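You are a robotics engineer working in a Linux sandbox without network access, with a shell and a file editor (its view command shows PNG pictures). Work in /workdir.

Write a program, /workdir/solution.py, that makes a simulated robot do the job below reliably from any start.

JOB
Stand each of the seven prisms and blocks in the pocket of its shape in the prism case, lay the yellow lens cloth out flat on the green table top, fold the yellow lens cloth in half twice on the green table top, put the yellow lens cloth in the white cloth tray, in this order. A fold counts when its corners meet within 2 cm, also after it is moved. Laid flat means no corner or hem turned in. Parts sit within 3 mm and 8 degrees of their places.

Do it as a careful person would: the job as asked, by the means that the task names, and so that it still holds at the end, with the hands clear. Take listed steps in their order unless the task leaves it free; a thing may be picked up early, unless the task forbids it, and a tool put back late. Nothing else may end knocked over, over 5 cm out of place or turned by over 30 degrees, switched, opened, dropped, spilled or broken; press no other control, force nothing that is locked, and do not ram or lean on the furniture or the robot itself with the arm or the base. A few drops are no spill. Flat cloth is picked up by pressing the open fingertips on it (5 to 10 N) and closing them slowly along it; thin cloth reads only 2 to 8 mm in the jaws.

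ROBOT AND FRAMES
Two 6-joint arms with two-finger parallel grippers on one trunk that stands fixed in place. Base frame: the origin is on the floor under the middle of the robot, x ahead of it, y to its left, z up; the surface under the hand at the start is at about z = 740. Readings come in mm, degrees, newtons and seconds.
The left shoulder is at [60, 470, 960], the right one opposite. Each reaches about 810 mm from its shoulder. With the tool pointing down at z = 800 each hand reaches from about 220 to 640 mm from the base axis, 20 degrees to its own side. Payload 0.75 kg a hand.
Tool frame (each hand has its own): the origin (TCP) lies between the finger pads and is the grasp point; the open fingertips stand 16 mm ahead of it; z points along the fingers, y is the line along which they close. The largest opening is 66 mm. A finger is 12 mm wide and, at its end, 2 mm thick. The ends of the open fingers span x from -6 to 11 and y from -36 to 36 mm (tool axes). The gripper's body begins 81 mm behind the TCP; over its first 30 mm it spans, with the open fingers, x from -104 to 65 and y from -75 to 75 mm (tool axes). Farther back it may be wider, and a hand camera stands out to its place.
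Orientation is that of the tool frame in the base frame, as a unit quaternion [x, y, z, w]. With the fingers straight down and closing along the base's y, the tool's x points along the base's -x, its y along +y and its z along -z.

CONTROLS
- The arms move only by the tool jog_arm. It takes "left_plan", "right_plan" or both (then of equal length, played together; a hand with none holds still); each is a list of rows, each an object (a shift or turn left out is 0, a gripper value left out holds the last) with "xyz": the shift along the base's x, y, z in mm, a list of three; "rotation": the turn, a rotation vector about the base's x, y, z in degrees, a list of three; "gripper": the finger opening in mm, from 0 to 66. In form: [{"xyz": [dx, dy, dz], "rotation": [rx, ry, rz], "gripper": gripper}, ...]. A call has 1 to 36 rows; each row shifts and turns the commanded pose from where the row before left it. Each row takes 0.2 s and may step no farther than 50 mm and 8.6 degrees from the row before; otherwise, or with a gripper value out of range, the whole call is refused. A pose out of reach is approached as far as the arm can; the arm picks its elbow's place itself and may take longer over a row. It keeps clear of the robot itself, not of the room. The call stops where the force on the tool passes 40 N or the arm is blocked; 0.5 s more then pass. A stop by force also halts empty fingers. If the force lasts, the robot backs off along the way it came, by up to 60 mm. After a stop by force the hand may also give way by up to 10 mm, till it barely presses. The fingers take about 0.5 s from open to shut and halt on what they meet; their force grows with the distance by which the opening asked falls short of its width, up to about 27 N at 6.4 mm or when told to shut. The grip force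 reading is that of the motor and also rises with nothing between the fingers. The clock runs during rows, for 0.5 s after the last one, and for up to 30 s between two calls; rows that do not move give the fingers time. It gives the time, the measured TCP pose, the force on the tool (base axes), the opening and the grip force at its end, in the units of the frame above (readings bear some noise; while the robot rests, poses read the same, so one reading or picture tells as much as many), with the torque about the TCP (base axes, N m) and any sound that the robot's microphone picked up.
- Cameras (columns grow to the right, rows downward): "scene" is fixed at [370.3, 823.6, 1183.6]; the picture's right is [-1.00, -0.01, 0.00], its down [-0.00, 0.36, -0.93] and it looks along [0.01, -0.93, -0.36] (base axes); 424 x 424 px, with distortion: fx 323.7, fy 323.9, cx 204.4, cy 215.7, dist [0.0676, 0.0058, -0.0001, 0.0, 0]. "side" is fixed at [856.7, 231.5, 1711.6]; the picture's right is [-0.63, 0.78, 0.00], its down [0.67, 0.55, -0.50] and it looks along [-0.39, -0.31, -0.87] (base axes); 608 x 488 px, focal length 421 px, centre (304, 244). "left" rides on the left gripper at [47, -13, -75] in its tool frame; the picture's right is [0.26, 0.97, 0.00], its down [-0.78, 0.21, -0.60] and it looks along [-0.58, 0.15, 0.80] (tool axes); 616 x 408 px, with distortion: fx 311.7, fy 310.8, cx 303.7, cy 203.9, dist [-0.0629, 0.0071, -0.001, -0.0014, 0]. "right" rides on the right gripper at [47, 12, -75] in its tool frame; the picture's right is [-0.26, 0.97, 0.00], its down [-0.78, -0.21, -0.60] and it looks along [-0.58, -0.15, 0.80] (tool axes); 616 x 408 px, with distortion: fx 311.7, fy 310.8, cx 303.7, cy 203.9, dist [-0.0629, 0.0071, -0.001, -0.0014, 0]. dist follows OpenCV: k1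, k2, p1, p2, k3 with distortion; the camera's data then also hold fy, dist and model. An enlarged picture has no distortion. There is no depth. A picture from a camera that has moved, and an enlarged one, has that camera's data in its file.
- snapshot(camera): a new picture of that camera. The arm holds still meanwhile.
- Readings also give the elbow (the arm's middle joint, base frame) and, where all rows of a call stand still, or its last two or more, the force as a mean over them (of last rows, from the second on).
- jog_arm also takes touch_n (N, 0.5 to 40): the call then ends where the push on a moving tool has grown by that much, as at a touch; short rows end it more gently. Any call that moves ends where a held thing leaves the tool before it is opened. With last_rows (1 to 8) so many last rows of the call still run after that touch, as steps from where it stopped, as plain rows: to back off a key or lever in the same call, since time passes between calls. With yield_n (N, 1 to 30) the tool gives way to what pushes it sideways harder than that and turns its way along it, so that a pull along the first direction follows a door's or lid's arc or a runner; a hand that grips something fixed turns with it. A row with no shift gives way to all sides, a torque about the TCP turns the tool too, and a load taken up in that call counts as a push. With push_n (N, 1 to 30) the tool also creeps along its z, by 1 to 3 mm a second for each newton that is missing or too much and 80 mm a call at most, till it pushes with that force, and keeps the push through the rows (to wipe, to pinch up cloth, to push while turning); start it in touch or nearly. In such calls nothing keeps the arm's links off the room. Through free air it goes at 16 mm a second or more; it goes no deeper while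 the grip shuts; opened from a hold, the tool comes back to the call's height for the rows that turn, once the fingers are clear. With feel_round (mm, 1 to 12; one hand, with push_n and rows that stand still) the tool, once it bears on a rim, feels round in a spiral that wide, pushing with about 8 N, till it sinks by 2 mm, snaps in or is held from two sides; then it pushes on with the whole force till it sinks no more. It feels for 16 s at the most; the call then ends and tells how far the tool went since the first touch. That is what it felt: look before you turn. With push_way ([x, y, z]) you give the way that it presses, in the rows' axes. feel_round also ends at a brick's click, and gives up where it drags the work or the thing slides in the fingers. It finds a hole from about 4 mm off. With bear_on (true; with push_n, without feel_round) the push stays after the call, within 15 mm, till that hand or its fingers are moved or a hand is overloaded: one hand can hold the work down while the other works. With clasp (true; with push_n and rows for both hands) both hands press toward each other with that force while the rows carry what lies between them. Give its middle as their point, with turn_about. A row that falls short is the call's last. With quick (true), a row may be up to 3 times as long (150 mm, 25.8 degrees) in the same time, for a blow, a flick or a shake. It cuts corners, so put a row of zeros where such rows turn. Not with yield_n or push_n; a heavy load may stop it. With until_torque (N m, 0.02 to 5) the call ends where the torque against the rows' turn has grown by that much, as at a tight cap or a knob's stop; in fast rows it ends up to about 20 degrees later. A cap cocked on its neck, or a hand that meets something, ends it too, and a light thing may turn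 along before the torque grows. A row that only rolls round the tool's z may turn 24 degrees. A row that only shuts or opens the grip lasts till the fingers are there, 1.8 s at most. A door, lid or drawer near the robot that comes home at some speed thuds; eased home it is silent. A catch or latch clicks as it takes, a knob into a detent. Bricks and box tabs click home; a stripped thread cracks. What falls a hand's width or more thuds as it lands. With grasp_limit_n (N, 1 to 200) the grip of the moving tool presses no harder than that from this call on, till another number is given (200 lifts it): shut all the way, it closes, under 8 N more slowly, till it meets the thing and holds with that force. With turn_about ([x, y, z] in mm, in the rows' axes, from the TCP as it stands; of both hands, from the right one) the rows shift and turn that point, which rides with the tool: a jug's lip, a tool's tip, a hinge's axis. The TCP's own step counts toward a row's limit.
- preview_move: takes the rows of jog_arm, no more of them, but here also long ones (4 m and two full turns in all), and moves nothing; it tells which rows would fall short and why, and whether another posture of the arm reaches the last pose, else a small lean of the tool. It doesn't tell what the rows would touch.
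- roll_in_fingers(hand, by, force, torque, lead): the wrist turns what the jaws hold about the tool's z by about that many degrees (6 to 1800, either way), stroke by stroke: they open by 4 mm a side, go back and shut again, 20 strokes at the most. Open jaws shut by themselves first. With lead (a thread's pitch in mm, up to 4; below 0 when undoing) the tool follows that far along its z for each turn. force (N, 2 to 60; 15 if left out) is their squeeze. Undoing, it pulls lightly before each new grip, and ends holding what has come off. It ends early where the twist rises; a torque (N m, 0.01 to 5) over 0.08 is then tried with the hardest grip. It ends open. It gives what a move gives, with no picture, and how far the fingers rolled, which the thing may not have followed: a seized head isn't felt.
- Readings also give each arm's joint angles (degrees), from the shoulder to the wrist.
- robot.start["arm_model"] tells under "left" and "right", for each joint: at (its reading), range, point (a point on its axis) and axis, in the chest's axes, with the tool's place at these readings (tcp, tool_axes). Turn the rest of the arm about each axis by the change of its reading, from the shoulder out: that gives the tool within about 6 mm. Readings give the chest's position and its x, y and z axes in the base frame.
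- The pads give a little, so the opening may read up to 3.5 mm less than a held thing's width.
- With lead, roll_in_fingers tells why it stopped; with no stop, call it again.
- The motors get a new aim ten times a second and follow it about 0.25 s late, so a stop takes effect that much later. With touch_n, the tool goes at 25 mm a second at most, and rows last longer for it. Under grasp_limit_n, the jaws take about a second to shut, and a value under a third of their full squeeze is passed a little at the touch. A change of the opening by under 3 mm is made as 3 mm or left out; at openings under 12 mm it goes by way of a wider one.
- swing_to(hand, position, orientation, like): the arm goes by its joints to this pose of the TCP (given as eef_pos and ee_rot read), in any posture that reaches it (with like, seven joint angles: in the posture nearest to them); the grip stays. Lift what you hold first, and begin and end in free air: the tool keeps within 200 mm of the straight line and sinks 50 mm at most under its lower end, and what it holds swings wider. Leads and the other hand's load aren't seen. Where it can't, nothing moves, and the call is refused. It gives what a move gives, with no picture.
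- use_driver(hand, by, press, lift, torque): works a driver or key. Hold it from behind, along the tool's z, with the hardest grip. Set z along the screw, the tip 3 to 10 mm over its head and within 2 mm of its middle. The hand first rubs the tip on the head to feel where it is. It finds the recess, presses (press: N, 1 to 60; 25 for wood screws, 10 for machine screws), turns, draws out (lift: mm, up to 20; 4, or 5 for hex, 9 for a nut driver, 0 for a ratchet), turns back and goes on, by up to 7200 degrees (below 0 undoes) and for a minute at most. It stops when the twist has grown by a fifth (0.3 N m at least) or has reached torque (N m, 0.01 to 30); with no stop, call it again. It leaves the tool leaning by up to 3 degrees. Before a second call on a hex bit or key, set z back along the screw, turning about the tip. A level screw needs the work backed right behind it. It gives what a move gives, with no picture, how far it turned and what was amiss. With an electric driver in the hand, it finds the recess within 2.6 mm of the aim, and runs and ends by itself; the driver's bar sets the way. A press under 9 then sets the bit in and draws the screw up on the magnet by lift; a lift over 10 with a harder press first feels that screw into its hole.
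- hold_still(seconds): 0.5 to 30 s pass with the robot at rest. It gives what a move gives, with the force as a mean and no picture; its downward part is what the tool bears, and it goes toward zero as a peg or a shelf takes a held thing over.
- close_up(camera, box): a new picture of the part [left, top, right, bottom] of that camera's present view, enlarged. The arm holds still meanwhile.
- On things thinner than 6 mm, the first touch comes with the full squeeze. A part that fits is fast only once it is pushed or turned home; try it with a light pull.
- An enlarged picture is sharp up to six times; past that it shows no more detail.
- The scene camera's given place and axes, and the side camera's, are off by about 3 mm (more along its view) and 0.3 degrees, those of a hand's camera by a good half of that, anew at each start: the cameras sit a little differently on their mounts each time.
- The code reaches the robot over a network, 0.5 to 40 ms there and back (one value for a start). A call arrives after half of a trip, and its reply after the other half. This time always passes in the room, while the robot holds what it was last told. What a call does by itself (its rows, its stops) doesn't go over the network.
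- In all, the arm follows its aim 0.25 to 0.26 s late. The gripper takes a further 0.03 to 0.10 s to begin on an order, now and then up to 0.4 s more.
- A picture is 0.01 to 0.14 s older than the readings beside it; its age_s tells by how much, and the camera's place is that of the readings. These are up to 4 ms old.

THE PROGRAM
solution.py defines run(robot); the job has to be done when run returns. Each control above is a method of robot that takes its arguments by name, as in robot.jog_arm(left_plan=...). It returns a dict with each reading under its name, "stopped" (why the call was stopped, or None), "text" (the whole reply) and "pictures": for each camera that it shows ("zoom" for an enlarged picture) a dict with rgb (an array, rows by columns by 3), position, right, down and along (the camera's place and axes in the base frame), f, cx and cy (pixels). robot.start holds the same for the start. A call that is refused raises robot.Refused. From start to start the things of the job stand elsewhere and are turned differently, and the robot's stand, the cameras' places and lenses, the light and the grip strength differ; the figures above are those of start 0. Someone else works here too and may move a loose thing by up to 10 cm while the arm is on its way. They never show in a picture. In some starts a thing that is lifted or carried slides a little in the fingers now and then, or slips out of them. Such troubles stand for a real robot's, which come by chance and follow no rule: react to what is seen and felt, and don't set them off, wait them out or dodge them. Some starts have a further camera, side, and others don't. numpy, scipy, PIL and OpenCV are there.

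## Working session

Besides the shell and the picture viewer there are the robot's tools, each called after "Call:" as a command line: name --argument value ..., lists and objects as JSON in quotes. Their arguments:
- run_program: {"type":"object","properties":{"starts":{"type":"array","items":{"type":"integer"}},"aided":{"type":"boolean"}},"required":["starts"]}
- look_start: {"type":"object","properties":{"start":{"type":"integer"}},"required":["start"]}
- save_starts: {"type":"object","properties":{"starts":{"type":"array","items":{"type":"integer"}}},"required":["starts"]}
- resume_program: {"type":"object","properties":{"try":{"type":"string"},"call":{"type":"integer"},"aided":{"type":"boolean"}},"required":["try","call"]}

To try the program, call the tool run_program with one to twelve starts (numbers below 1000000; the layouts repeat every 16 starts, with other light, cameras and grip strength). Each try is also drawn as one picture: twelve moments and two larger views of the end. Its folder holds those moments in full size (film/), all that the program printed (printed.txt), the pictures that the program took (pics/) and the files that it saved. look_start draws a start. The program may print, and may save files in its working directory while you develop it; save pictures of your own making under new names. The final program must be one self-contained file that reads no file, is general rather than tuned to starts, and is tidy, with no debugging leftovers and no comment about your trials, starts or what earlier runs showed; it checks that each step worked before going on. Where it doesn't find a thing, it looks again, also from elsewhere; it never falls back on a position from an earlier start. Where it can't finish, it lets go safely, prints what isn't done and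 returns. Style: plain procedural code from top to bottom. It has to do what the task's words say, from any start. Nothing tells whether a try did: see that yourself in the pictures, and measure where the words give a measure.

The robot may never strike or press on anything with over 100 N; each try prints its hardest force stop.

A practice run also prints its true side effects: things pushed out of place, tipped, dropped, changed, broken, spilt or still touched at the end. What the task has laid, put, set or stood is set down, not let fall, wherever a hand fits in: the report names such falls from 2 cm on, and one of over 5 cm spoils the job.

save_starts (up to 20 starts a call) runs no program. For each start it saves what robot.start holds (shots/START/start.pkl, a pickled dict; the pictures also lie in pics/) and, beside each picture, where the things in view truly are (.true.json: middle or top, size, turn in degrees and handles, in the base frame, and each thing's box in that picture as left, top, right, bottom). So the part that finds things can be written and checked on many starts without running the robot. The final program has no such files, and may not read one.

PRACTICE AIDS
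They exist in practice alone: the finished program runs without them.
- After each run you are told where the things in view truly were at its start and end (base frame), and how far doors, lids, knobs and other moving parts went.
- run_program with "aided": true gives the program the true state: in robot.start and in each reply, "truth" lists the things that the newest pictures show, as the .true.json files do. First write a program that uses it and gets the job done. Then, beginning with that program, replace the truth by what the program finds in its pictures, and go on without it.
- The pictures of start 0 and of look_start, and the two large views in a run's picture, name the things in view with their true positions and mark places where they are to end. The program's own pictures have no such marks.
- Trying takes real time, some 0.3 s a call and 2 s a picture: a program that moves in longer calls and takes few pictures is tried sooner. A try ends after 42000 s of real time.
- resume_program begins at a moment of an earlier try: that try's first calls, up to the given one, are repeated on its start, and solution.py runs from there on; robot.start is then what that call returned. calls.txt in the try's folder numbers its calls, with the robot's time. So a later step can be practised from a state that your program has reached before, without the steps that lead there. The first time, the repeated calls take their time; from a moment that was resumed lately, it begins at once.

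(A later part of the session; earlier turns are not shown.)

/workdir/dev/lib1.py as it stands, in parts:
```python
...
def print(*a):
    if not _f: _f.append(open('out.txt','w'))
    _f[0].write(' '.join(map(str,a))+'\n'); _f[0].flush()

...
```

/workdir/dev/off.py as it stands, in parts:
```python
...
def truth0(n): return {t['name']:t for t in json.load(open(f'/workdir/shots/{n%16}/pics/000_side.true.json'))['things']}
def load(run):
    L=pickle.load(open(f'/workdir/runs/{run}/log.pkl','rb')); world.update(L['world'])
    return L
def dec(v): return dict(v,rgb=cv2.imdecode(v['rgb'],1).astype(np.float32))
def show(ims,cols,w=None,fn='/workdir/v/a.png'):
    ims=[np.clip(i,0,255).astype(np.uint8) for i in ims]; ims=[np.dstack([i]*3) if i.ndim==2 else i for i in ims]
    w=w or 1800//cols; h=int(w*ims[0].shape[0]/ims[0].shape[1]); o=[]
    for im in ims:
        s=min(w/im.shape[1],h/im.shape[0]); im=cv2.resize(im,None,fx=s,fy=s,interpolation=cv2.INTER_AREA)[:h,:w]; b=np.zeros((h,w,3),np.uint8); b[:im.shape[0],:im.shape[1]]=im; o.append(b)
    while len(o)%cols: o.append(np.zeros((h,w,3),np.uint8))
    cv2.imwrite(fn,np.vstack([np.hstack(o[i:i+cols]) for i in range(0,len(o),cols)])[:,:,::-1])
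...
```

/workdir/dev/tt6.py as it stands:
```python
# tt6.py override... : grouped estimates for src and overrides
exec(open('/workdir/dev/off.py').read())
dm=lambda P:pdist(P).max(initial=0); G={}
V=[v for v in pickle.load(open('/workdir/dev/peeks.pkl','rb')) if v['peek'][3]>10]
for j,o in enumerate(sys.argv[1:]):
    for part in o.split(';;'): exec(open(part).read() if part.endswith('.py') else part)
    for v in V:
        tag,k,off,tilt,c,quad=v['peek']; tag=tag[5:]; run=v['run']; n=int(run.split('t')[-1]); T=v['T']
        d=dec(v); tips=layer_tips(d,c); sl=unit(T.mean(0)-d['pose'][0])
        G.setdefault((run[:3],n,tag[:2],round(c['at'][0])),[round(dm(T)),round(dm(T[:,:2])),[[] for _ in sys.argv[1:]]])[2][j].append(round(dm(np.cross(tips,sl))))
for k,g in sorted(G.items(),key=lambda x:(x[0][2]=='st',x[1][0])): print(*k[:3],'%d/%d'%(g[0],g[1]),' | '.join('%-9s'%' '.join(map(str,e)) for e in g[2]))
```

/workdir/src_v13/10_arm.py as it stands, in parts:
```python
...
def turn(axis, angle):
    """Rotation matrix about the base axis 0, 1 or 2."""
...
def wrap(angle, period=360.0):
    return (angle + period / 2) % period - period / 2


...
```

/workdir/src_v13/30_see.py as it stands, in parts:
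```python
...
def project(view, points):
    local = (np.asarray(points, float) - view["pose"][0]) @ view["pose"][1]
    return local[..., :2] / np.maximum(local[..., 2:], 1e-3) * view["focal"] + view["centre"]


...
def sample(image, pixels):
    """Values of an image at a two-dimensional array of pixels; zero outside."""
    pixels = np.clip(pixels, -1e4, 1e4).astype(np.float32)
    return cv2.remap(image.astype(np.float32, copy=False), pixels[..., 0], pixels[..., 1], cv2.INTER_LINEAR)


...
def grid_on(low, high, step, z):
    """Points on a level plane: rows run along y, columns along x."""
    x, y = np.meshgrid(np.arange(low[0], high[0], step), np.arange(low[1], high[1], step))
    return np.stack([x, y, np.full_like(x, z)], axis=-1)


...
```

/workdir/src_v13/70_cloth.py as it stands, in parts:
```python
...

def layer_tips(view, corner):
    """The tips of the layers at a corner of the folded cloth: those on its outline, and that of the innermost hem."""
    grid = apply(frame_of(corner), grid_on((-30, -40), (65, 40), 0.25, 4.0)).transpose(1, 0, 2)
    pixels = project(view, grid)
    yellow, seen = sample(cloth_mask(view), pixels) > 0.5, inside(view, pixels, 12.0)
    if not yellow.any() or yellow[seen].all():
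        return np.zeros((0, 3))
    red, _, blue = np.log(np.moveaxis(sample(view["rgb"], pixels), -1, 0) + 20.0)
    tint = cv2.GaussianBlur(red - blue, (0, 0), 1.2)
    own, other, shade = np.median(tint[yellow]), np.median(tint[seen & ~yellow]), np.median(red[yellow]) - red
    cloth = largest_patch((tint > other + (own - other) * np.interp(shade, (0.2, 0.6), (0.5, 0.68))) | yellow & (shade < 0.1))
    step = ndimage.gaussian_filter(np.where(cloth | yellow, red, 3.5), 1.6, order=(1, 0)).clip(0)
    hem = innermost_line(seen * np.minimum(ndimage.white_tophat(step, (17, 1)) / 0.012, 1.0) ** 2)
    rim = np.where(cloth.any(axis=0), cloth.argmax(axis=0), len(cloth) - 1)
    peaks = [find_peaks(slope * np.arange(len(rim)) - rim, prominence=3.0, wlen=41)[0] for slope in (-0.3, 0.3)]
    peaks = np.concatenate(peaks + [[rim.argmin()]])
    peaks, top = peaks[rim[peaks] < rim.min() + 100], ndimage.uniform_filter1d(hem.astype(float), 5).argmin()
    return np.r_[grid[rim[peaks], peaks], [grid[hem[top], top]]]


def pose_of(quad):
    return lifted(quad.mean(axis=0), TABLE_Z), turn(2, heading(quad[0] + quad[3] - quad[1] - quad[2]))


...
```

```bash
cd /workdir && cat > dev/lt2.py <<'E'
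import inspect as _i
_src=open('/workdir/src/70_cloth.py').read()
_a=_src.index('def layer_tips'); _b=_src.index('def pose_of')
def variant(prom,wlen,slope):
    s=_src[_a:_b].replace('prominence=3.0, wlen=41','prominence=%s, wlen=%s'%(prom,wlen)).replace('(-0.3, 0.3)','(-%s, %s)'%(slope,slope))
    exec(s,globals())
E
python3 dev/tt6.py "pass" "dev/lt2.py;;variant(4,41,0.3)" "variant(5,41,0.3)" "variant(3,25,0.3)" "variant(4,31,0.4)" | cut -c1-120
```

```text
115 115 pa 7/5 7 6       | 7 2       | 7 2       | 7 6       | 8 2      
112 83 pa 9/4 6 5       | 6 5       | 6 5       | 6 4       | 6 5      
115 121 pa 9/9 9 9       | 6 9       | 6 4       | 6 4       | 6 4      
117 138 tr 9/7 7 10      | 7 10      | 7 10      | 7 10      | 7 10     
117 139 pa 9/8 7 5       | 4 2       | 4 2       | 4 5       | 4 5      
117 139 tr 9/9 11 8      | 11 8      | 11 8      | 11 8      | 11 8     
112 83 tr 10/5 13 11     | 13 11     | 13 11     | 13 11     | 13 11    
113 109 tr 10/6 5 4       | 5 4       | 5 4       | 5 4       | 5 4      
114 108 pa 10/10 15 14     | 15 14     | 12 11     | 12 11     | 12 11    
114 99 pa 10/10 9 9       | 9 9       | 9 9       | 9 9       | 9 9      
115 115 tr 10/8 10 10     | 10 10     | 10 10     | 10 10     | 10 10    
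117 129 tr 10/9 8 13      | 8 13      | 8 13      | 8 13      | 8 13     
109 36 pa 11/11 4         | 4         | 4         | 4         | 4        
115 117 pa 11/11 4 1       | 4 1       | 1 1       | 4 1       | 4 1      
115 121 tr 11/11 10 12     | 10 12     | 10 12     | 10 12     | 10 12    
117 138 pa 11/9 11 10     | 11 10     | 11 10     | 11 10     | 11 10    
114 102 pa 12/10 8         | 8         | 8         | 8         | 8        
114 102 tr 12/11 9 8       | 9 8       | 9 8       | 9 8       | 9 8      
115 117 tr 12/11 10 12     | 10 12     | 10 12     | 10 12     | 10 12    
117 129 pa 12/12 10 12 16 17 | 10 12 16 17 | 10 12 16 17 | 10 12 16 17 | 6 12 16 17
117 135 pa 12/11 21 11     | 1 1       | 1 1       | 12 1      | 12 1     
117 137 pa 12/12 7 7       | 7 7       | 7 7       | 7 7       | 7 7      
109 32 pa 13/8 11 12 9   | 10 12 9   | 10 12 9   | 10 12 9   | 10 12 9  
109 32 tr 13/10 10 17 15  | 10 17 15  | 10 17 15  | 10 17 15  | 10 17 15 
109 34 tr 13/12 1 12 13   | 1 12 13   | 1 12 13   | 1 12 13   | 1 12 13  
115 116 pa 13/9 14 19     | 14 19     | 14 19     | 11 19     | 11 19    
115 122 pa 14/12 12 12     | 12 12     | 12 12     | 12 12     | 12 12    
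117 132 pa 14/7 16 16     | 14 14     | 14 14     | 16 15     | 14 16    
117 136 pa 14/11 26 5      | 26 5      | 26 5      | 26 5      | 26 5     
109 40 tr 15/14 1 19 15   | 1 19 15   | 1 19 15   | 1 19 15   | 1 19 15  
113 109 pa 15/9 18 16     | 18 4      | 13 4      | 13 7      | 13 4     
115 114 pa 15/11 12 11     | 12 11     | 12 11     | 12 11     | 12 11    
115 121 pa 15/12 8 11      | 7 7       | 7 7       | 8 11      | 7 11     
117 133 pa 15/15 8 7       | 8 7       | 8 7       | 8 7       | 8 7      
117 133 tr 15/15 1 7       | 1 7       | 1 7       | 1 7       | 1 7      
112 93 pa 16/8 15 9      | 15 9      | 15 9      | 15 9      | 15 9     
115 121 tr 16/9 14 14     | 14 14     | 14 14     | 14 14     | 14 14    
115 122 tr 16/14 15 16     | 15 16     | 15 16     | 15 16     | 15 16    
117 132 tr 16/9 16 18     | 16 18     | 16 18     | 16 18     | 16 18    
117 134 pa 16/13 13 13     | 5 13      | 5 4       | 5 4       | 5 4      
117 136 pa 16/9 13 9      | 11 9      | 11 9      | 13 9      | 11 9     
117 136 tr 16/9 16 18     | 16 18     | 16 18     | 16 18     | 16 18    
117 139 pa 16/8 14 17     | 14 17     | 14 17     | 14 17     | 14 17    
109 34 pa 17/15 21 15     | 21 15     | 21 15     | 21 15     | 21 15    
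109 37 pa 17/9 11        | 11        | 11        | 11        | 11       
109 39 pa 17/16 13        | 13        | 13        | 13        | 13       
109 39 tr 17/16 1 24 16   | 1 24 16   | 1 24 16   | 1 24 16   | 1 24 16  
117 129 tr 17/16 29 15     | 29 15     | 16 15     | 29 15     | 29 15    
117 134 tr 17/16 10 12     | 10 12     | 10 12     | 10 12     | 10 12    
109 37 tr 18/10 12 12 13  | 12 12 13  | 12 12 13  | 12 12 13  | 12 12 13 
115 114 tr 18/11 10 13     | 10 13     | 10 13     | 10 13     | 10 13    
115 119 tr 18/15 15 14     | 15 14     | 15 14     | 15 14     | 15 14    
115 126 pa 18/18 19 19     | 19 19     | 19 19     | 19 19     | 19 19    
117 134 pa 18/7 15 17     | 15 17     | 15 17     | 8 5       | 16 5     
117 139 tr 18/12 17 23     | 17 23     | 17 23     | 17 23     | 17 23    
109 36 tr 19/18 1 19 17   | 1 19 17   | 1 19 14   | 1 19 17   | 1 19 17  
109 41 pa 19/19 15        | 15        | 15        | 15        | 15       
115 121 tr 19/18 18 20     | 18 20     | 18 20     | 18 20     | 18 18    
115 125 pa 19/15 18 18     | 18 18     | 18 18     | 18 18     | 18 18    
117 134 tr 19/9 17 19     | 17 19     | 17 19     | 17 19     | 17 19    
115 117 pa 20/15 19        | 19        | 19        | 19        | 19       
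115 119 pa 20/15 14 14     | 14 14     | 14 14     | 14 14     | 14 14    
115 122 pa 20/10 12        | 12        | 12        | 12        | 12       
115 122 tr 20/8 19 17     | 15 17     | 15 17     | 15 17     | 15 17    
112 80 pa 21/19 10 11     | 10 11     | 10 11     | 10 11     | 10 11    
112 90 tr 21/17 26 12     | 26 12     | 26 12     | 26 12     | 26 12    
112 91 tr 22/21 12 14     | 12 14     | 12 14     | 12 14     | 12 14    
115 114 pa 22/22 12 12     | 12 12     | 12 12     | 12 12     | 12 12    
115 115 pa 22/16 38        | 38        | 38        | 38        | 38       
115 116 pa 22/20 15 12     | 15 12     | 12 12     | 12 12     | 12 12    
115 116 tr 22/21 16 17     | 16 17     | 16 17     | 16 17     | 16 17    
109 33 pa 23/22 16        | 16        | 16        | 1         | 16       
115 113 pa 23/21 24 39     | 24 39     | 24 33     | 24 33     | 24 33    
115 121 pa 23/13 16 14     | 16 14     | 16 14     | 16 14     | 16 14    
112 80 tr 24/22 17 16     | 17 16     | 17 16     | 17 16     | 17 16    
112 84 tr 24/24 24 22     | 24 22     | 24 22     | 24 22     | 24 22    
112 94 tr 24/24 21 24     | 21 24     | 21 24     | 21 24     | 21 24    
117 132 pa 24/18 24 26     | 24 26     | 24 26     | 24 26     | 24 26    
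112 78 pa 25/25 1 1       | 1 1       | 1 1       | 1 1       | 1 1      
112 78 tr 26/25 21 18     | 21 18     | 21 18     | 21 18     | 21 18    
109 33 tr 27/26 14 31 33  | 14 31 33  | 14 20 33  | 14 14 10  | 14 14 10 
117 131 pa 27/19 25 25     | 25 25     | 25 25     | 25 25     | 25 25    
109 35 tr 28/24 44 27 25  | 31 27 25  | 4 27 25   | 31 27 24  | 31 27 25 
109 41 tr 28/28 24 25 23  | 24 19 12  | 24 13 12  | 24 19 12  | 24 13 12 
109 35 pa 29/25 30        | 20        | 20        | 20        | 20       
109 40 pa 29/28 12        | 12        | 12        | 12        | 12       
117 136 pa 29/29 21 25     | 21 25     | 21 25     | 21 25     | 21 25    
112 81 tr 36/36 28 29     | 28 29     | 28 29     | 28 29     | 28 29    
112 82 tr 36/36 25 25     | 25 25     | 25 25     | 25 25     | 25 25    
112 81 pa 37/37 49 54     | 49 54     | 41 54     | 49 54     | 49 54    
117 137 st 1/1 3 5       | 3 5       | 3 2       | 3 2       | 3 2      
109 32 st 2/1 2 2 2     | 2 2 2     | 2 2 2     | 2 2 2     | 2 2 2    
109 40 st 2/2 2 2 2     | 2 2 2     | 2 2 2     | 2 2 2     | 2 2 2    
114 100 st 2/2 1 1       | 1 1       | 1 1       | 1 1       | 1 1      
114 102 st 2/2 1 3       | 1 3       | 1 3       | 1 3       | 1 3      
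114 105 st 2/2 3 4       | 3 4       | 3 4       | 3 4       | 3 4      
114 108 st 2/1 3 1       | 3 1       | 3 1       | 3 1       | 3 2      
115 117 st 2/2 1 1       | 1 1       | 1 1       | 1 1       | 1 1      
115 121 st 2/2 3 3 14 16 | 3 3 14 10 | 3 3 14 10 | 3 3 9 10  | 3 3 15 10
109 37 st 3/3 4 4 3     | 4 4 3     | 4 4 3     | 4 4 3     | 4 4 3    
109 39 st 3/2 3         | 3         | 3         | 3         | 3        
114 107 st 3/3 4 1       | 1 1       | 1 1       | 1 1       | 1 1      
115 125 st 3/2 2 2       | 2 2       | 2 2       | 2 2       | 2 2      
113 109 st 4/4 5 5       | 5 5       | 5 5       | 5 5       | 5 5      
114 104 st 4/4 2 1       | 2 1       | 2 1       | 2 1       | 2 1      
114 109 st 4/4 7 1       | 1 1       | 1 1       | 7 1       | 7 1      
117 135 st 4/4 1 1       | 1 1       | 1 1       | 1 1       | 1 1      
114 105 st 5/4 16 5      | 16 1      | 16 1      | 16 1      | 16 1     
114 107 st 5/2 22 26     | 22 26     | 22 15     | 22 15     | 22 15    
115 115 st 5/5 15 1      | 1 1       | 1 1       | 1 1       | 1 1      
115 119 st 5/5 5 5       | 5 5       | 5 5       | 5 5       | 5 5      
109 36 st 6/5 24        | 24        | 24        | 24        | 24       
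109 37 st 6/6 3         | 3         | 3         | 3         | 3        
114 106 st 6/5 18 5      | 4 5       | 4 5       | 4 5       | 4 5      
114 108 st 6/5 6 7       | 6 7       | 6 7       | 6 7       | 6 7      
115 112 st 6/6 6 6       | 6 6       | 6 6       | 6 6       | 6 6      
117 129 st 6/6 6 5       | 6 5       | 6 5       | 6 5       | 6 5      
117 132 st 6/5 5 6       | 5 6       | 5 6       | 5 6       | 5 6      
117 132 st 6/6 7 7       | 7 7       | 7 7       | 7 7       | 7 7      
117 140 st 6/6 1 1       | 1 1       | 1 1       | 1 1       | 1 1      
109 33 st 7/3 5 3 4     | 5 3 4     | 5 3 4     | 5 3 4     | 5 3 4    
109 34 st 7/7 6 7 6     | 6 7 6     | 6 7 6     | 6 7 6     | 6 7 6    
109 34 st 7/6 7 7 4     | 7 7 4     | 7 7 4     | 7 7 4     | 7 7 4    
109 36 st 7/1 6 6 8     | 6 6 8     | 5 6 8     | 5 6 8     | 5 6 7    
109 41 st 7/7 6 8       | 6 8       | 1 1       | 6 8       | 6 8      
113 109 st 7/7 1 6       | 1 6       | 1 6       | 1 1       | 1 1      
115 114 st 7/7 6 7       | 6 7       | 5 7       | 5 7       | 5 7      
115 122 st 7/3 7 5       | 7 5       | 7 5       | 7 5       | 7 5      
117 132 st 7/7 6 7       | 6 7       | 6 7       | 6 7       | 6 7      
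117 134 st 7/6 7 7       | 7 7       | 7 7       | 7 7       | 7 7      
117 134 st 7/1 5 3       | 5 3       | 5 3       | 5 3       | 5 3      
109 33 st 8/8 1 7       | 1 7       | 1 7       | 1 7       | 1 7      
115 115 st 8/4 7 5       | 7 5       | 4 5       | 4 5       | 4 5      
117 136 st 8/8 7 8       | 7 8       | 7 8       | 7 8       | 7 8      
109 38 st 9/9 1         | 1         | 1         | 1         | 1        
109 39 st 9/3 8 7 9     | 8 7 9     | 8 7 9     | 8 7 9     | 8 7 9    
114 102 st 9/9 7 7       | 7 7       | 7 7       | 7 7       | 7 7      
114 97 st 9/9 1 1       | 1 1       | 1 1       | 1 1       | 1 1      
115 114 st 9/4 8 7       | 8 7       | 8 7       | 8 7       | 8 7      
117 133 st 9/9 8 9       | 8 9       | 8 9       | 8 9       | 8 9      
117 136 st 9/4 14 13     | 14 13     | 14 13     | 12 11     | 12 11    
117 136 st 9/8 9 12      | 9 8       | 7 8       | 9 8       | 9 8      
117 138 st 9/8 8 7       | 8 7       | 8 7       | 8 7       | 8 7      
117 139 st 9/9 8 9       | 8 9       | 1 9       | 1 9       | 1 9      
109 32 st 10/9 3 9 10    | 3 9 10    | 3 9 10    | 3 9 10    | 3 9 10   
109 38 st 10/8 10 9 9    | 10 9 9    | 10 9 9    | 10 9 9    | 10 9 9   
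114 108 st 10/7 19 6      | 19 6      | 19 6      | 19 6      | 20 6     
114 99 st 10/10 10 9      | 10 9      | 10 9      | 10 9      | 10 9     
114 99 st 10/5 12 9      | 12 9      | 12 9      | 12 9      | 12 9     
115 116 st 10/9 12 11     | 12 11     | 12 11     | 11 11     | 12 11    
115 126 st 10/9 8 7       | 8 7       | 8 7       | 8 7       | 8 7      
117 129 st 10/9 9 10      | 9 10      | 9 10      | 9 10      | 9 1      
109 35 st 11/10 6 1 1     | 1 1 1     | 1 1 1     | 1 1 1     | 1 1 1    
113 99 st 11/8 28 8      | 7 8       | 7 8       | 7 8       | 7 8      
115 121 st 11/11 1 12      | 1 12      | 1 12      | 1 12      | 1 12     
115 122 st 11/7 10 10     | 10 10     | 10 10     | 10 10     | 10 10    
114 104 st 12/12 1 1       | 1 1       | 1 1       | 1 1       | 1 1      
115 112 st 12/11 25 31     | 25 31     | 25 31     | 25 12     | 25 33    
115 116 st 12/6 14 15     | 14 15     | 14 13     | 14 13     | 14 13    
115 117 st 12/8 14 10     | 14 10     | 9 10      | 14 10     | 14 10    
117 129 st 12/11 26 32     | 26 10     | 26 10     | 26 32     | 26 32    
117 138 st 12/9 24 29     | 22 11     | 22 11     | 24 11     | 22 30    
113 109 st 13/4 10 11     | 10 10     | 10 10     | 10 10     | 10 10    
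115 113 st 13/3 16 9      | 16 8      | 16 8      | 16 8      | 7 8      
117 139 st 13/9 18 5      | 18 5      | 18 5      | 18 5      | 18 5     
117 131 st 14/14 12 13 9 1 | 12 13 1 1 | 12 13 1 1 | 12 13 9 1 | 12 13 9 1
115 127 st 15/14 13 15     | 13 15     | 11 15     | 13 15     | 13 15    
117 138 st 15/15 24 31     | 24 31     | 24 31     | 23 13     | 23 13    
109 41 st 16/12 17 12 15  | 17 12 15  | 17 12 15  | 17 12 15  | 17 12 15 
117 140 st 16/11 16 20     | 16 20     | 16 20     | 16 17     | 16 20    
114 104 st 17/17 1 1       | 1 1       | 1 1       | 1 1       | 1 1      
114 103 st 18/17 35 25     | 32 25     | 32 25     | 35 25     | 32 25    
109 40 st 20/20 1         | 1         | 1         | 1         | 1        
113 109 st 23/22 11 20     | 11 20     | 11 20     | 11 20     | 11 20    
114 101 st 25/24 20 13     | 20 13     | 20 13     | 20 13     | 20 13    
115 113 st 26/26 18 24     | 18 24     | 18 24     | 18 24     | 18 24    
113 110 st 27/26 15 23     | 15 23     | 1 23      | 15 23     | 15 23    
109 35 st 32/32 32 29 49  | 32 29 16  | 32 29 16  | 32 29 16  | 32 29 17 
117 140 st 53/51 15 21     | 15 21     | 15 21     | 15 21     | 14 21    
115 125 st 89/88 34 39     | 34 39     | 34 39     | 34 39     | 34 39    
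```

```bash
cd /workdir && cat dev/tv.py; python3 dev/tv.py 4 400 stowed 117; grep -n -E "stow|in tray|tray " runs/117_start137/out.txt | cut -c1-200 | head -12
```

```text
# tv.py cols w tags NNN... : packet from above (rectified) at RES tags
exec(open('/workdir/dev/off.py').read())
ims=[]
for r in sorted(sum((glob.glob('/workdir/runs/%s*'%p) for p in sys.argv[4:]),[])):
    run=r.split('/')[-1]; L=load(run)
    for v in L['views']:
        if v.get('result') in sys.argv[3].split(','):
            t=v['truth']['yellow lens cloth']; T=np.array(t['own_corners']); c=np.array(t['corners'])[:,:2].mean(0)
            g=grid_on(c-135,c+135,1.,746).transpose(1,0,2)[::-1,::-1]; im=sample(dec(v)['rgb'],project(v,g)).astype(np.uint8).copy()
            for p in T: cv2.circle(im,(int(c[1]+135-p[1]),int(c[0]+135-p[0])),1,(255,0,0),-1)
            cv2.putText(im,'%s %s %d'%(run.split('t')[-1],v['result'][0],pdist(T).max()),(3,15),0,0.5,(255,0,0),1); ims.append(im)
show(ims,int(sys.argv[1]),int(sys.argv[2]))
6:[42 67s] place [420.   0. 740.] 0.00 tray [ 388. -144.  743.] 18.00
7:[48 86s] push_tray () -> True open 66.0 60.0
8:[50 89s] tray [ 438. -422.  743.] 22.50
9:[55 100s] push_tray () -> True open 66.0 60.0
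10:[57 103s] tray [ 438. -438.  743.] 22.50
135:[284 558s]  stow (-112, -15, 27) [  0.  11.  33.  57.  82.  96. 109. 124. 138. 151. 173. 193. 193.]
144:[298 594s]   stow () -> True open 66.0 23.6
146:[302 599s]   in tray -12.85
147:[302 599s] stow_packet () -> False open 66.0 66.0
365:    steps = fold_and_stow(16.0 + (world["readings"]["clock"] / 3500.0) ** 3)
366:  File "solution.py", line 3087, in fold_and_stow
368:  File "solution.py", line 2821, in fold_and_stow
```

View /workdir/v/a.png

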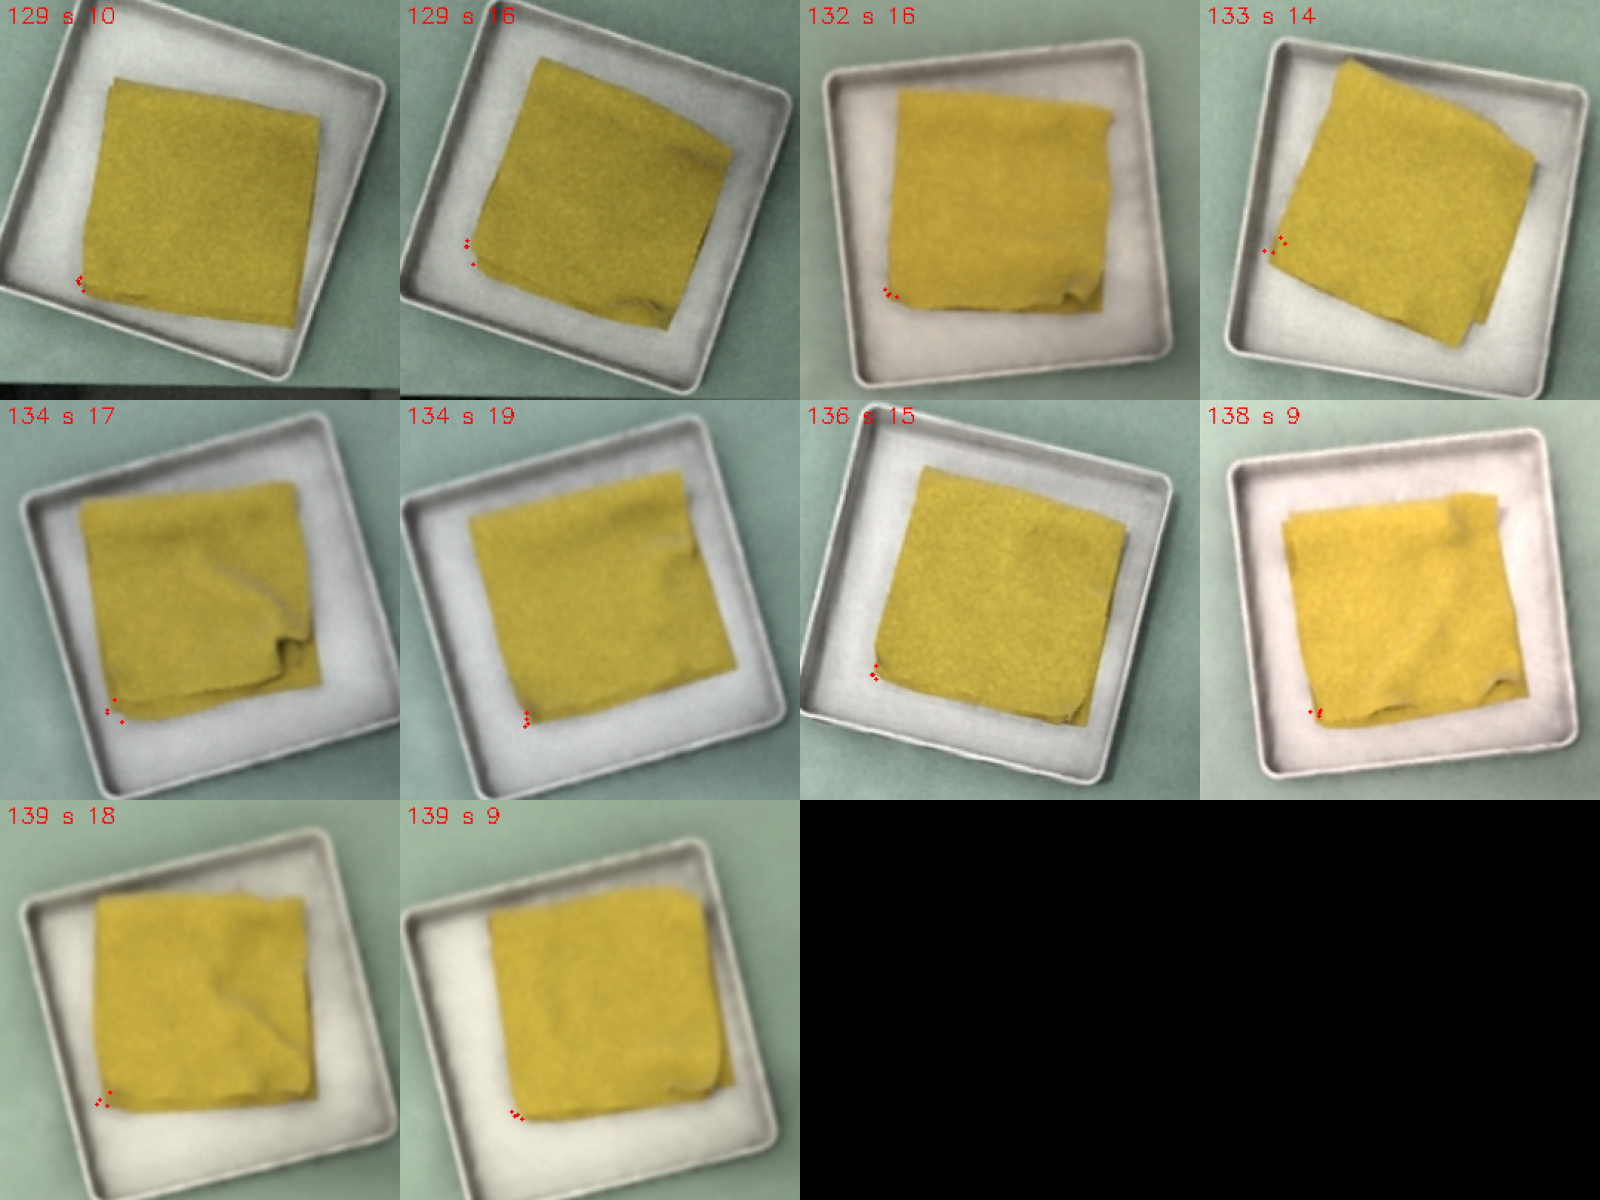

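```bash
cd /workdir && cat > dev/q1.py <<'E'
exec(open('/workdir/dev/off.py').read())
import re
ims=[]
for r in sorted(glob.glob('/workdir/runs/11[57]_*')):
    run=r.split('/')[-1]; L=load(run); txt=open(r+'/out.txt').read()
    for m in re.finditer(r'\[(\d+) \d+s\] +stow \(.*\[.*\n(?:.*\n)*?\[(\d+) \d+s\] +in tray (\S+)',txt):
        a=[v for v in L['views'] if v['n']<=int(m[1]) and 'white cloth tray' in v['truth']][-1]; b=[v for v in L['views'] if v['n']<=int(m[2])][-1]
        ta,tb=a['truth']['white cloth tray'],b['truth']['white cloth tray']
        c=np.array(b['truth']['yellow lens cloth']['corners'])[:,:2].mean(0); key='centre' if 'centre' in ta else 'top'
        yaw=wrap(tb['turn_deg'] if 'turn_deg' in tb else tb['turn'],90.)
        print(run,m[3],'tray',np.array(ta[key])[:2],'moved',(np.array(tb[key])-ta[key])[:2],'yaw %.0f'%yaw,'packet',(turn(2,-yaw)[:2,:2]@(c-np.array(tb[key])[:2])).round())
        if float(m[3])<0:
            g=grid_on(c-175,c+175,1.,746).transpose(1,0,2)[::-1,::-1]; ims.append(sample(dec(b)['rgb'],project(b,g)))
show(ims,3,400)
E
python3 dev/q1.py
```

```text
Traceback (most recent call last):
  File "/workdir/dev/q1.py", line 10, in <module>
    yaw=wrap(tb['turn_deg'] if 'turn_deg' in tb else tb['turn'],90.)
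                                                     ~~^^^^^^^^
KeyError: 'turn'
```

View /workdir/v/a.png

```text
The path /workdir/v/a.png does not exist. Please provide a valid path.
```

```bash
cd /workdir && python3 -c "
exec(open('/workdir/dev/off.py').read())
print(truth0(0)['white cloth tray']); print(truth0(0)['yellow lens cloth'])"
```

```text
{'name': 'white cloth tray', 'centre': [376.0, -453.0, 752.0], 'size': [210.0, 210.0, 25.0], 'yaw': -86.0, 'tilt': 0, 'foot_top_z': [740.0, 765.0], 'box': [175, 128, 275, 208]}
{'name': 'yellow lens cloth', 'centre': [595.0, -417.0, 765.0], 'corners': [[601.0, -554.0, 741.0], [651.0, -344.0, 792.0], [612.0, -315.0, 752.0], [536.0, -534.0, 741.0]], 'top_z': 808.0, 'own_corners': [[605.0, -319.0, 741.0], [604.0, -424.0, 740.0], [601.0, -554.0, 741.0], [546.0, -415.0, 761.0]], 'lies_open': 0.2, 'box': [145, 187, 202, 253]}
```

```bash
cd /workdir && sed -i "s/tb\['turn_deg'\] if 'turn_deg' in tb else tb\['turn'\]/tb['yaw']/" dev/q1.py && python3 dev/q1.py
```

```text
115_start114 1.97 tray [ 384. -575.] moved [0. 0.] yaw 10 packet [8. 1.]
115_start114 15.75 tray [ 384. -575.] moved [0. 0.] yaw 10 packet [ 8. -4.]
115_start115 11.48 tray [ 362. -426.] moved [0. 0.] yaw -14 packet [ -5. -12.]
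115_start116 11.00 tray [ 390. -534.] moved [0. 0.] yaw 6 packet [12.  0.]
115_start117 21.16 tray [ 381. -436.] moved [0. 0.] yaw -9 packet [ 2. -8.]
115_start119 9.00 tray [ 360. -508.] moved [0. 0.] yaw -9 packet [ -8. -16.]
115_start121 -0.84 tray [ 430. -438.] moved [0. 0.] yaw 23 packet [15. -5.]
115_start121 -3.16 tray [ 430. -438.] moved [0. 0.] yaw 23 packet [16. -2.]
115_start121 -5.39 tray [ 430. -438.] moved [0. 0.] yaw 23 packet [19.  4.]
115_start122 13.00 tray [ 387. -413.] moved [0. 0.] yaw 7 packet [ -2. -16.]
115_start122 11.86 tray [ 387. -413.] moved [0. 0.] yaw 7 packet [ 5. -3.]
117_start129 6.46 tray [ 362. -431.] moved [0. 0.] yaw -18 packet [ -9. -15.]
117_start129 25.10 tray [ 362. -431.] moved [0. 0.] yaw -18 packet [-2. -8.]
117_start132 11.00 tray [ 390. -534.] moved [0. 0.] yaw 6 packet [ 9. -4.]
117_start133 -1.00 tray [ 383. -435.] moved [0. 0.] yaw -9 packet [10.  5.]
117_start134 9.52 tray [ 407. -423.] moved [0. 0.] yaw 16 packet [12.  4.]
117_start134 15.02 tray [ 407. -423.] moved [0. 0.] yaw 16 packet [ 10. -11.]
117_start136 18.63 tray [ 377. -424.] moved [0. 0.] yaw -14 packet [  4. -13.]
117_start137 -12.85 tray [ 432. -440.] moved [0. 0.] yaw 24 packet [18.  2.]
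117_start138 27.44 tray [ 392. -512.] moved [0. 0.] yaw 7 packet [-2. -2.]
117_start139 3.53 tray [ 410. -469.] moved [0. 0.] yaw 14 packet [15. -2.]
117_start139 7.90 tray [ 410. -469.] moved [0. 0.] yaw 14 packet [ 17. -18.]
```

View /workdir/v/a.png

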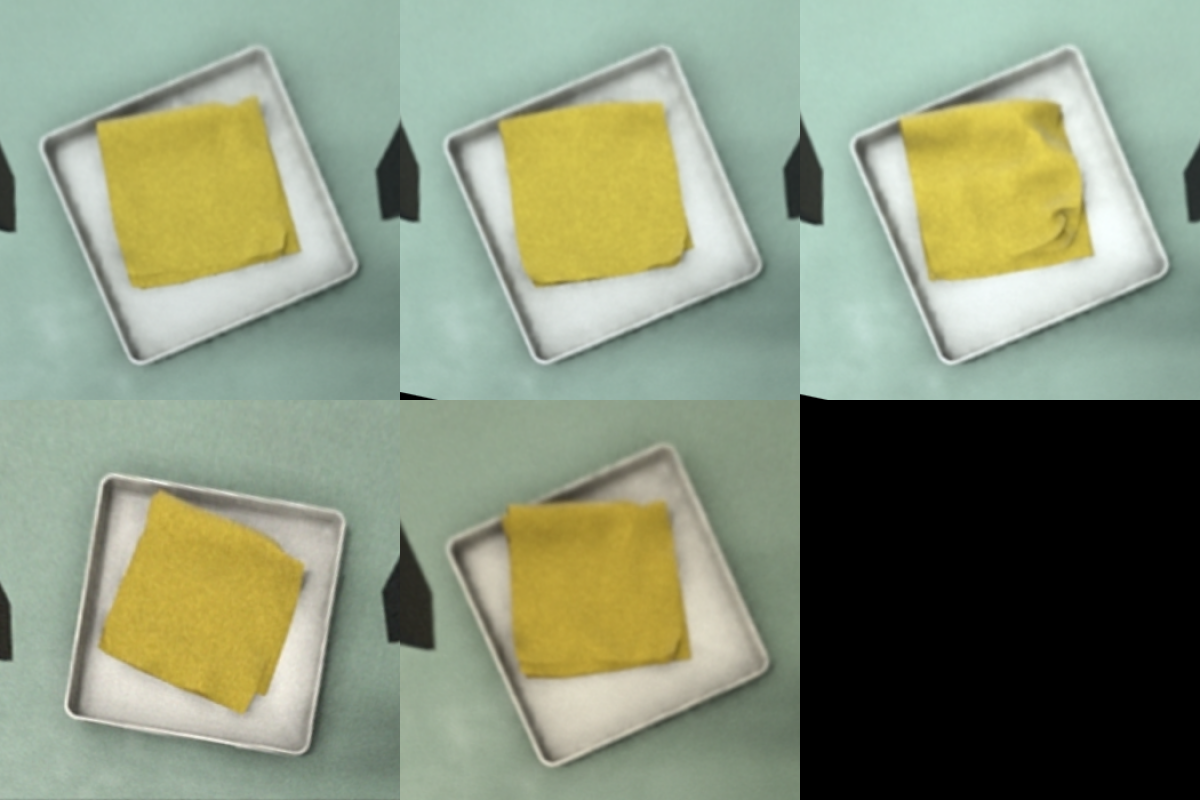

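```bash
cd /workdir && cat dev/so.py dev/al.py; python3 dev/so.py 117 | cut -c1-200 | head -60; python3 dev/al.py 117 | head -20 | cut -c1-200
```

```text
# offsets of upper tip from lower tip at strip corners (from peeks): along strip (+ = ahead), across (+ = overshoot)
exec(open('/workdir/dev/off.py').read())
for r in sorted(sum((glob.glob('/workdir/runs/%s*'%p) for p in sys.argv[1:]),[])):
    L=pickle.load(open(r+'/log.pkl','rb')); low=None; s=''
    for v in L['views']:
        tag=v.get('result')
        if not tag: continue
        T=np.array(v['truth']['yellow lens cloth']['own_corners'])
        if tag=='brought' and pdist(T).min()>200:
            o=np.argsort(-T[:,0]); f=sorted(o[:2],key=lambda k:-T[k,1]); n=sorted(o[2:],key=lambda k:-T[k,1]); low=[f[0],n[0],n[1],f[1]]; s+='\n'+r.split('/')[-1][:3]+' %3s'%r.split('t')[-1]
        elif low and tag=='strip':
            a=unit((T[low[0]]-T[low[3]])*[1,1,0]); b=np.cross(a,UP); A=np.array([a,b,UP])
            s+=' far %-15s near %-15s'%((A@(T[low[1]]-T[low[0]])).round().astype(int).tolist(),(A@(T[low[2]]-T[low[3]])).round().astype(int).tolist())
        elif low and tag in('fold2','stowed','end') and pdist(T).max()<80:
            h=heading(T.mean(0)-np.array(v['truth']['yellow lens cloth']['centre'])); A=np.array([bearing(h+45),bearing(h-45),UP])
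            s+=' | %s D%d '%(tag,pdist(T).max())+' '.join('%+d,%+d'%tuple((A@(T[k]-T[low[0]]))[:2].round()) for k in low[1:])
    print(s,end='')
exec(open('/workdir/dev/off.py').read())
P=[]
for r in sorted(sum((glob.glob('/workdir/runs/%s*'%p) for p in sys.argv[1:]),[])):
    L=pickle.load(open(r+'/log.pkl','rb')); low=None; cur=None
    for v in L['views']:
        tag=v.get('result')
        if not tag: continue
        T=np.array(v['truth']['yellow lens cloth']['own_corners'])
        if tag=='brought' and pdist(T).min()>200:
            o=np.argsort(-T[:,0]); f=sorted(o[:2],key=lambda k:-T[k,1]); n=sorted(o[2:],key=lambda k:-T[k,1]); low=[f[0],n[0],n[1],f[1]]
        elif low and tag in('fold2','stowed') and pdist(T).max()<45:
            h=heading(T.mean(0)-np.array(v['truth']['yellow lens cloth']['centre'])); A=np.array([bearing(h+45),bearing(h-45),UP])
            P.append((tag,(T[low]-T[low[0]])@A.T,T[low,2]-740))
for tag in('fold2','stowed'):
    X=np.array([p for t,p,z in P if t==tag]); Z=np.array([z for t,p,z in P if t==tag]); print(tag,len(X)); print('median',np.median(X,0).round(1).tolist()); print('sd',X.std(0).round(1).tolist()); print(Z.round().astype(int).tolist())
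X=np.array([p for t,p,z in P if t=='fold2']); R=[]
for a,b,c,d in itertools.product(range(-2,7),range(-5,4),range(-9,2),range(-3,6)):
    S=np.array([[0,0,0],[b,a,0],[c-b,a+d,0],[c,d,0]]); D=np.array([pdist(x+S).max() for x in X]); R.append((np.mean(np.minimum(D,24)),np.mean(D<=20),np.mean(D<=17),a,b,c,d))
print([r for r in R if r[3:]==(0,0,0,0)])
for r in sorted(R)[:5]: print(np.round(r,2))

117 129 far [8, -5, 3]      near [19, -8, 12]    | fold2 D12 +9,-3 +1,+5 +4,+4 | stowed D10 +4,-4 -2,+1 -4,+0 | end D10 +4,-4 -2,+1 -4,+0
117 129 far [4, -10, 5]     near [8, 8, 9]      
117 129 far [-3, 5, 2]      near [5, -10, 8]     | fold2 D16 +0,+3 +14,-5 +8,+3 | stowed D16 -4,+0 +9,-9 +0,-1
117 130
117 130
117 131
117 131 far [9, -11, 0]     near [5, 25, 15]     | fold2 D27 +8,-8 +1,+9 -6,-7
117 131 far [9, -2, 0]      near [21, 12, 12]   
117 132 far [-5, 2, 2]      near [3, -15, 13]   
117 132 far [4, -5, 0]      near [15, -1, 16]    | fold2 D13 +5,-2 +4,+0 +6,-3 | stowed D16 +4,-2 +3,-3 +5,-8
117 132 far [4, -6, 0]      near [1, 5, 0]       | fold2 D23 +3,-2 +9,-9 +11,-14
117 133 far [5, -7, 2]      near [-4, -2, 3]     | fold2 D15 +3,-6 +12,+7 +9,-3 | stowed D14 +3,-4 +12,+7 +11,+1 | end D14 +3,-4 +12,+7 +11,+1
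117 134 far [-6, 2, 2]      near [-3, -5, -3]    | fold2 D15 -3,+3 +7,-6 -2,+2 | stowed D17 -2,+0 +7,-9 -8,-6 | end D17 -2,+0 +7,-9 -8,-6
117 134 far [1, 1, 7]       near [9, -2, 4]      | fold2 D18 +1,+0 +0,+7 +1,+6 | stowed D19 -1,-2 -5,-2 -8,-3
117 135 far [4, 2, 0]       near [4, -6, -5]     | fold2 D11 +6,+1 +8,-2 +5,+9
117 136 far [-4, 0, 8]      near [-4, 15, -3]    | fold2 D29 -15,+13 -6,+18 -19,+22
117 136 far [6, -5, 0]      near [4, -5, 13]     | fold2 D16 +4,+0 +2,+5 -3,+4 | stowed D15 +2,-3 +0,+1 -6,+0
117 136 far [6, -5, 4]      near [9, -8, 15]     | fold2 D14 +5,-2 +3,+6 +2,+8
117 137 far [0, -1, 1]      near [-4, -3, 6]     | fold2 D12 -1,-1 -2,+6 -9,+8
117 138 far [7, -4, 3]      near [14, -6, 10]    | fold2 D11 +7,-2 +5,-2 +8,-5 | stowed D9 +4,-5 +2,-6 +0,-7 | end D9 +4,-5 +2,-6 +0,-7
117 138 far [5, -14, 2]     near [-4, 4, 8]     
117 138 far [2, -9, 7]      near [6, 8, 4]      
117 139 far [3, -8, 10]     near [-1, 4, 3]      | fold2 D15 +4,-5 +0,+0 -1,-7 | stowed D18 +1,-7 -3,-2 -8,-9
117 139 far [7, -6, -1]     near [14, -5, 11]    | fold2 D8 +7,-4 +5,+1 +6,+2 | stowed D9 +3,-3 +1,+2 -3,+4 | end D9 +3,-3 +1,+2 -3,+4
117 140 far [8, -8, 11]     near [15, -3, 5]    
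117 140 far [6, 2, 1]       near [14, 17, 0]     | fold2 D22 +7,+2 +6,+18 +21,+5
117 140 far [-14, -49, 17]  near [4, -57, 10]   
fold2 17
median [[0.0, 0.0, 0.0], [4.3, -1.6, 1.0], [4.0, 5.1, 3.0], [3.7, 3.2, 7.0]]
sd [[0.0, 0.0, 0.0], [5.6, 4.6, 2.1], [4.9, 7.3, 4.2], [8.7, 8.0, 5.6]]
[[3, 5, 6, 10], [1, 2, 1, 10], [1, 1, 1, 22], [1, 1, 1, 13], [1, 1, 12, 17], [1, 1, 1, 3], [2, 3, 11, 6], [1, 2, 10, 18], [1, 1, 8, 5], [1, 3, 10, 3], [1, 1, 6, 15], [3, 4, 3, 13], [2, 3, 4, 5], [1, 2
stowed 10
median [[0.0, 0.0, 0.0], [2.5, -2.6, 1.0], [1.3, -2.2, 2.0], [-3.3, -2.1, 6.0]]
sd [[0.0, 0.0, 0.0], [2.8, 2.1, 2.6], [5.3, 4.8, 4.2], [6.0, 4.1, 5.2]]
[[9, 10, 9, 14], [5, 7, 5, 11], [5, 5, 7, 18], [5, 5, 5, 6], [5, 8, 16, 9], [5, 7, 15, 22], [5, 5, 9, 18], [5, 6, 7, 11], [5, 14, 14, 19], [6, 6, 7, 9]]
[(np.float64(16.21038304792907), np.float64(0.7647058823529411), np.float64(0.7058823529411765), 0, 0, 0, 0)]
[15.72  0.76  0.65  2.    0.   -2.   -1.  ]
[15.74  0.76  0.65  2.    0.   -2.   -2.  ]
[15.75  0.76  0.71  3.    0.   -2.   -1.  ]
[15.75  0.76  0.65  2.    1.   -1.   -1.  ]
[15.76  0.76  0.65  2.    1.   -2.   -1.  ]
```

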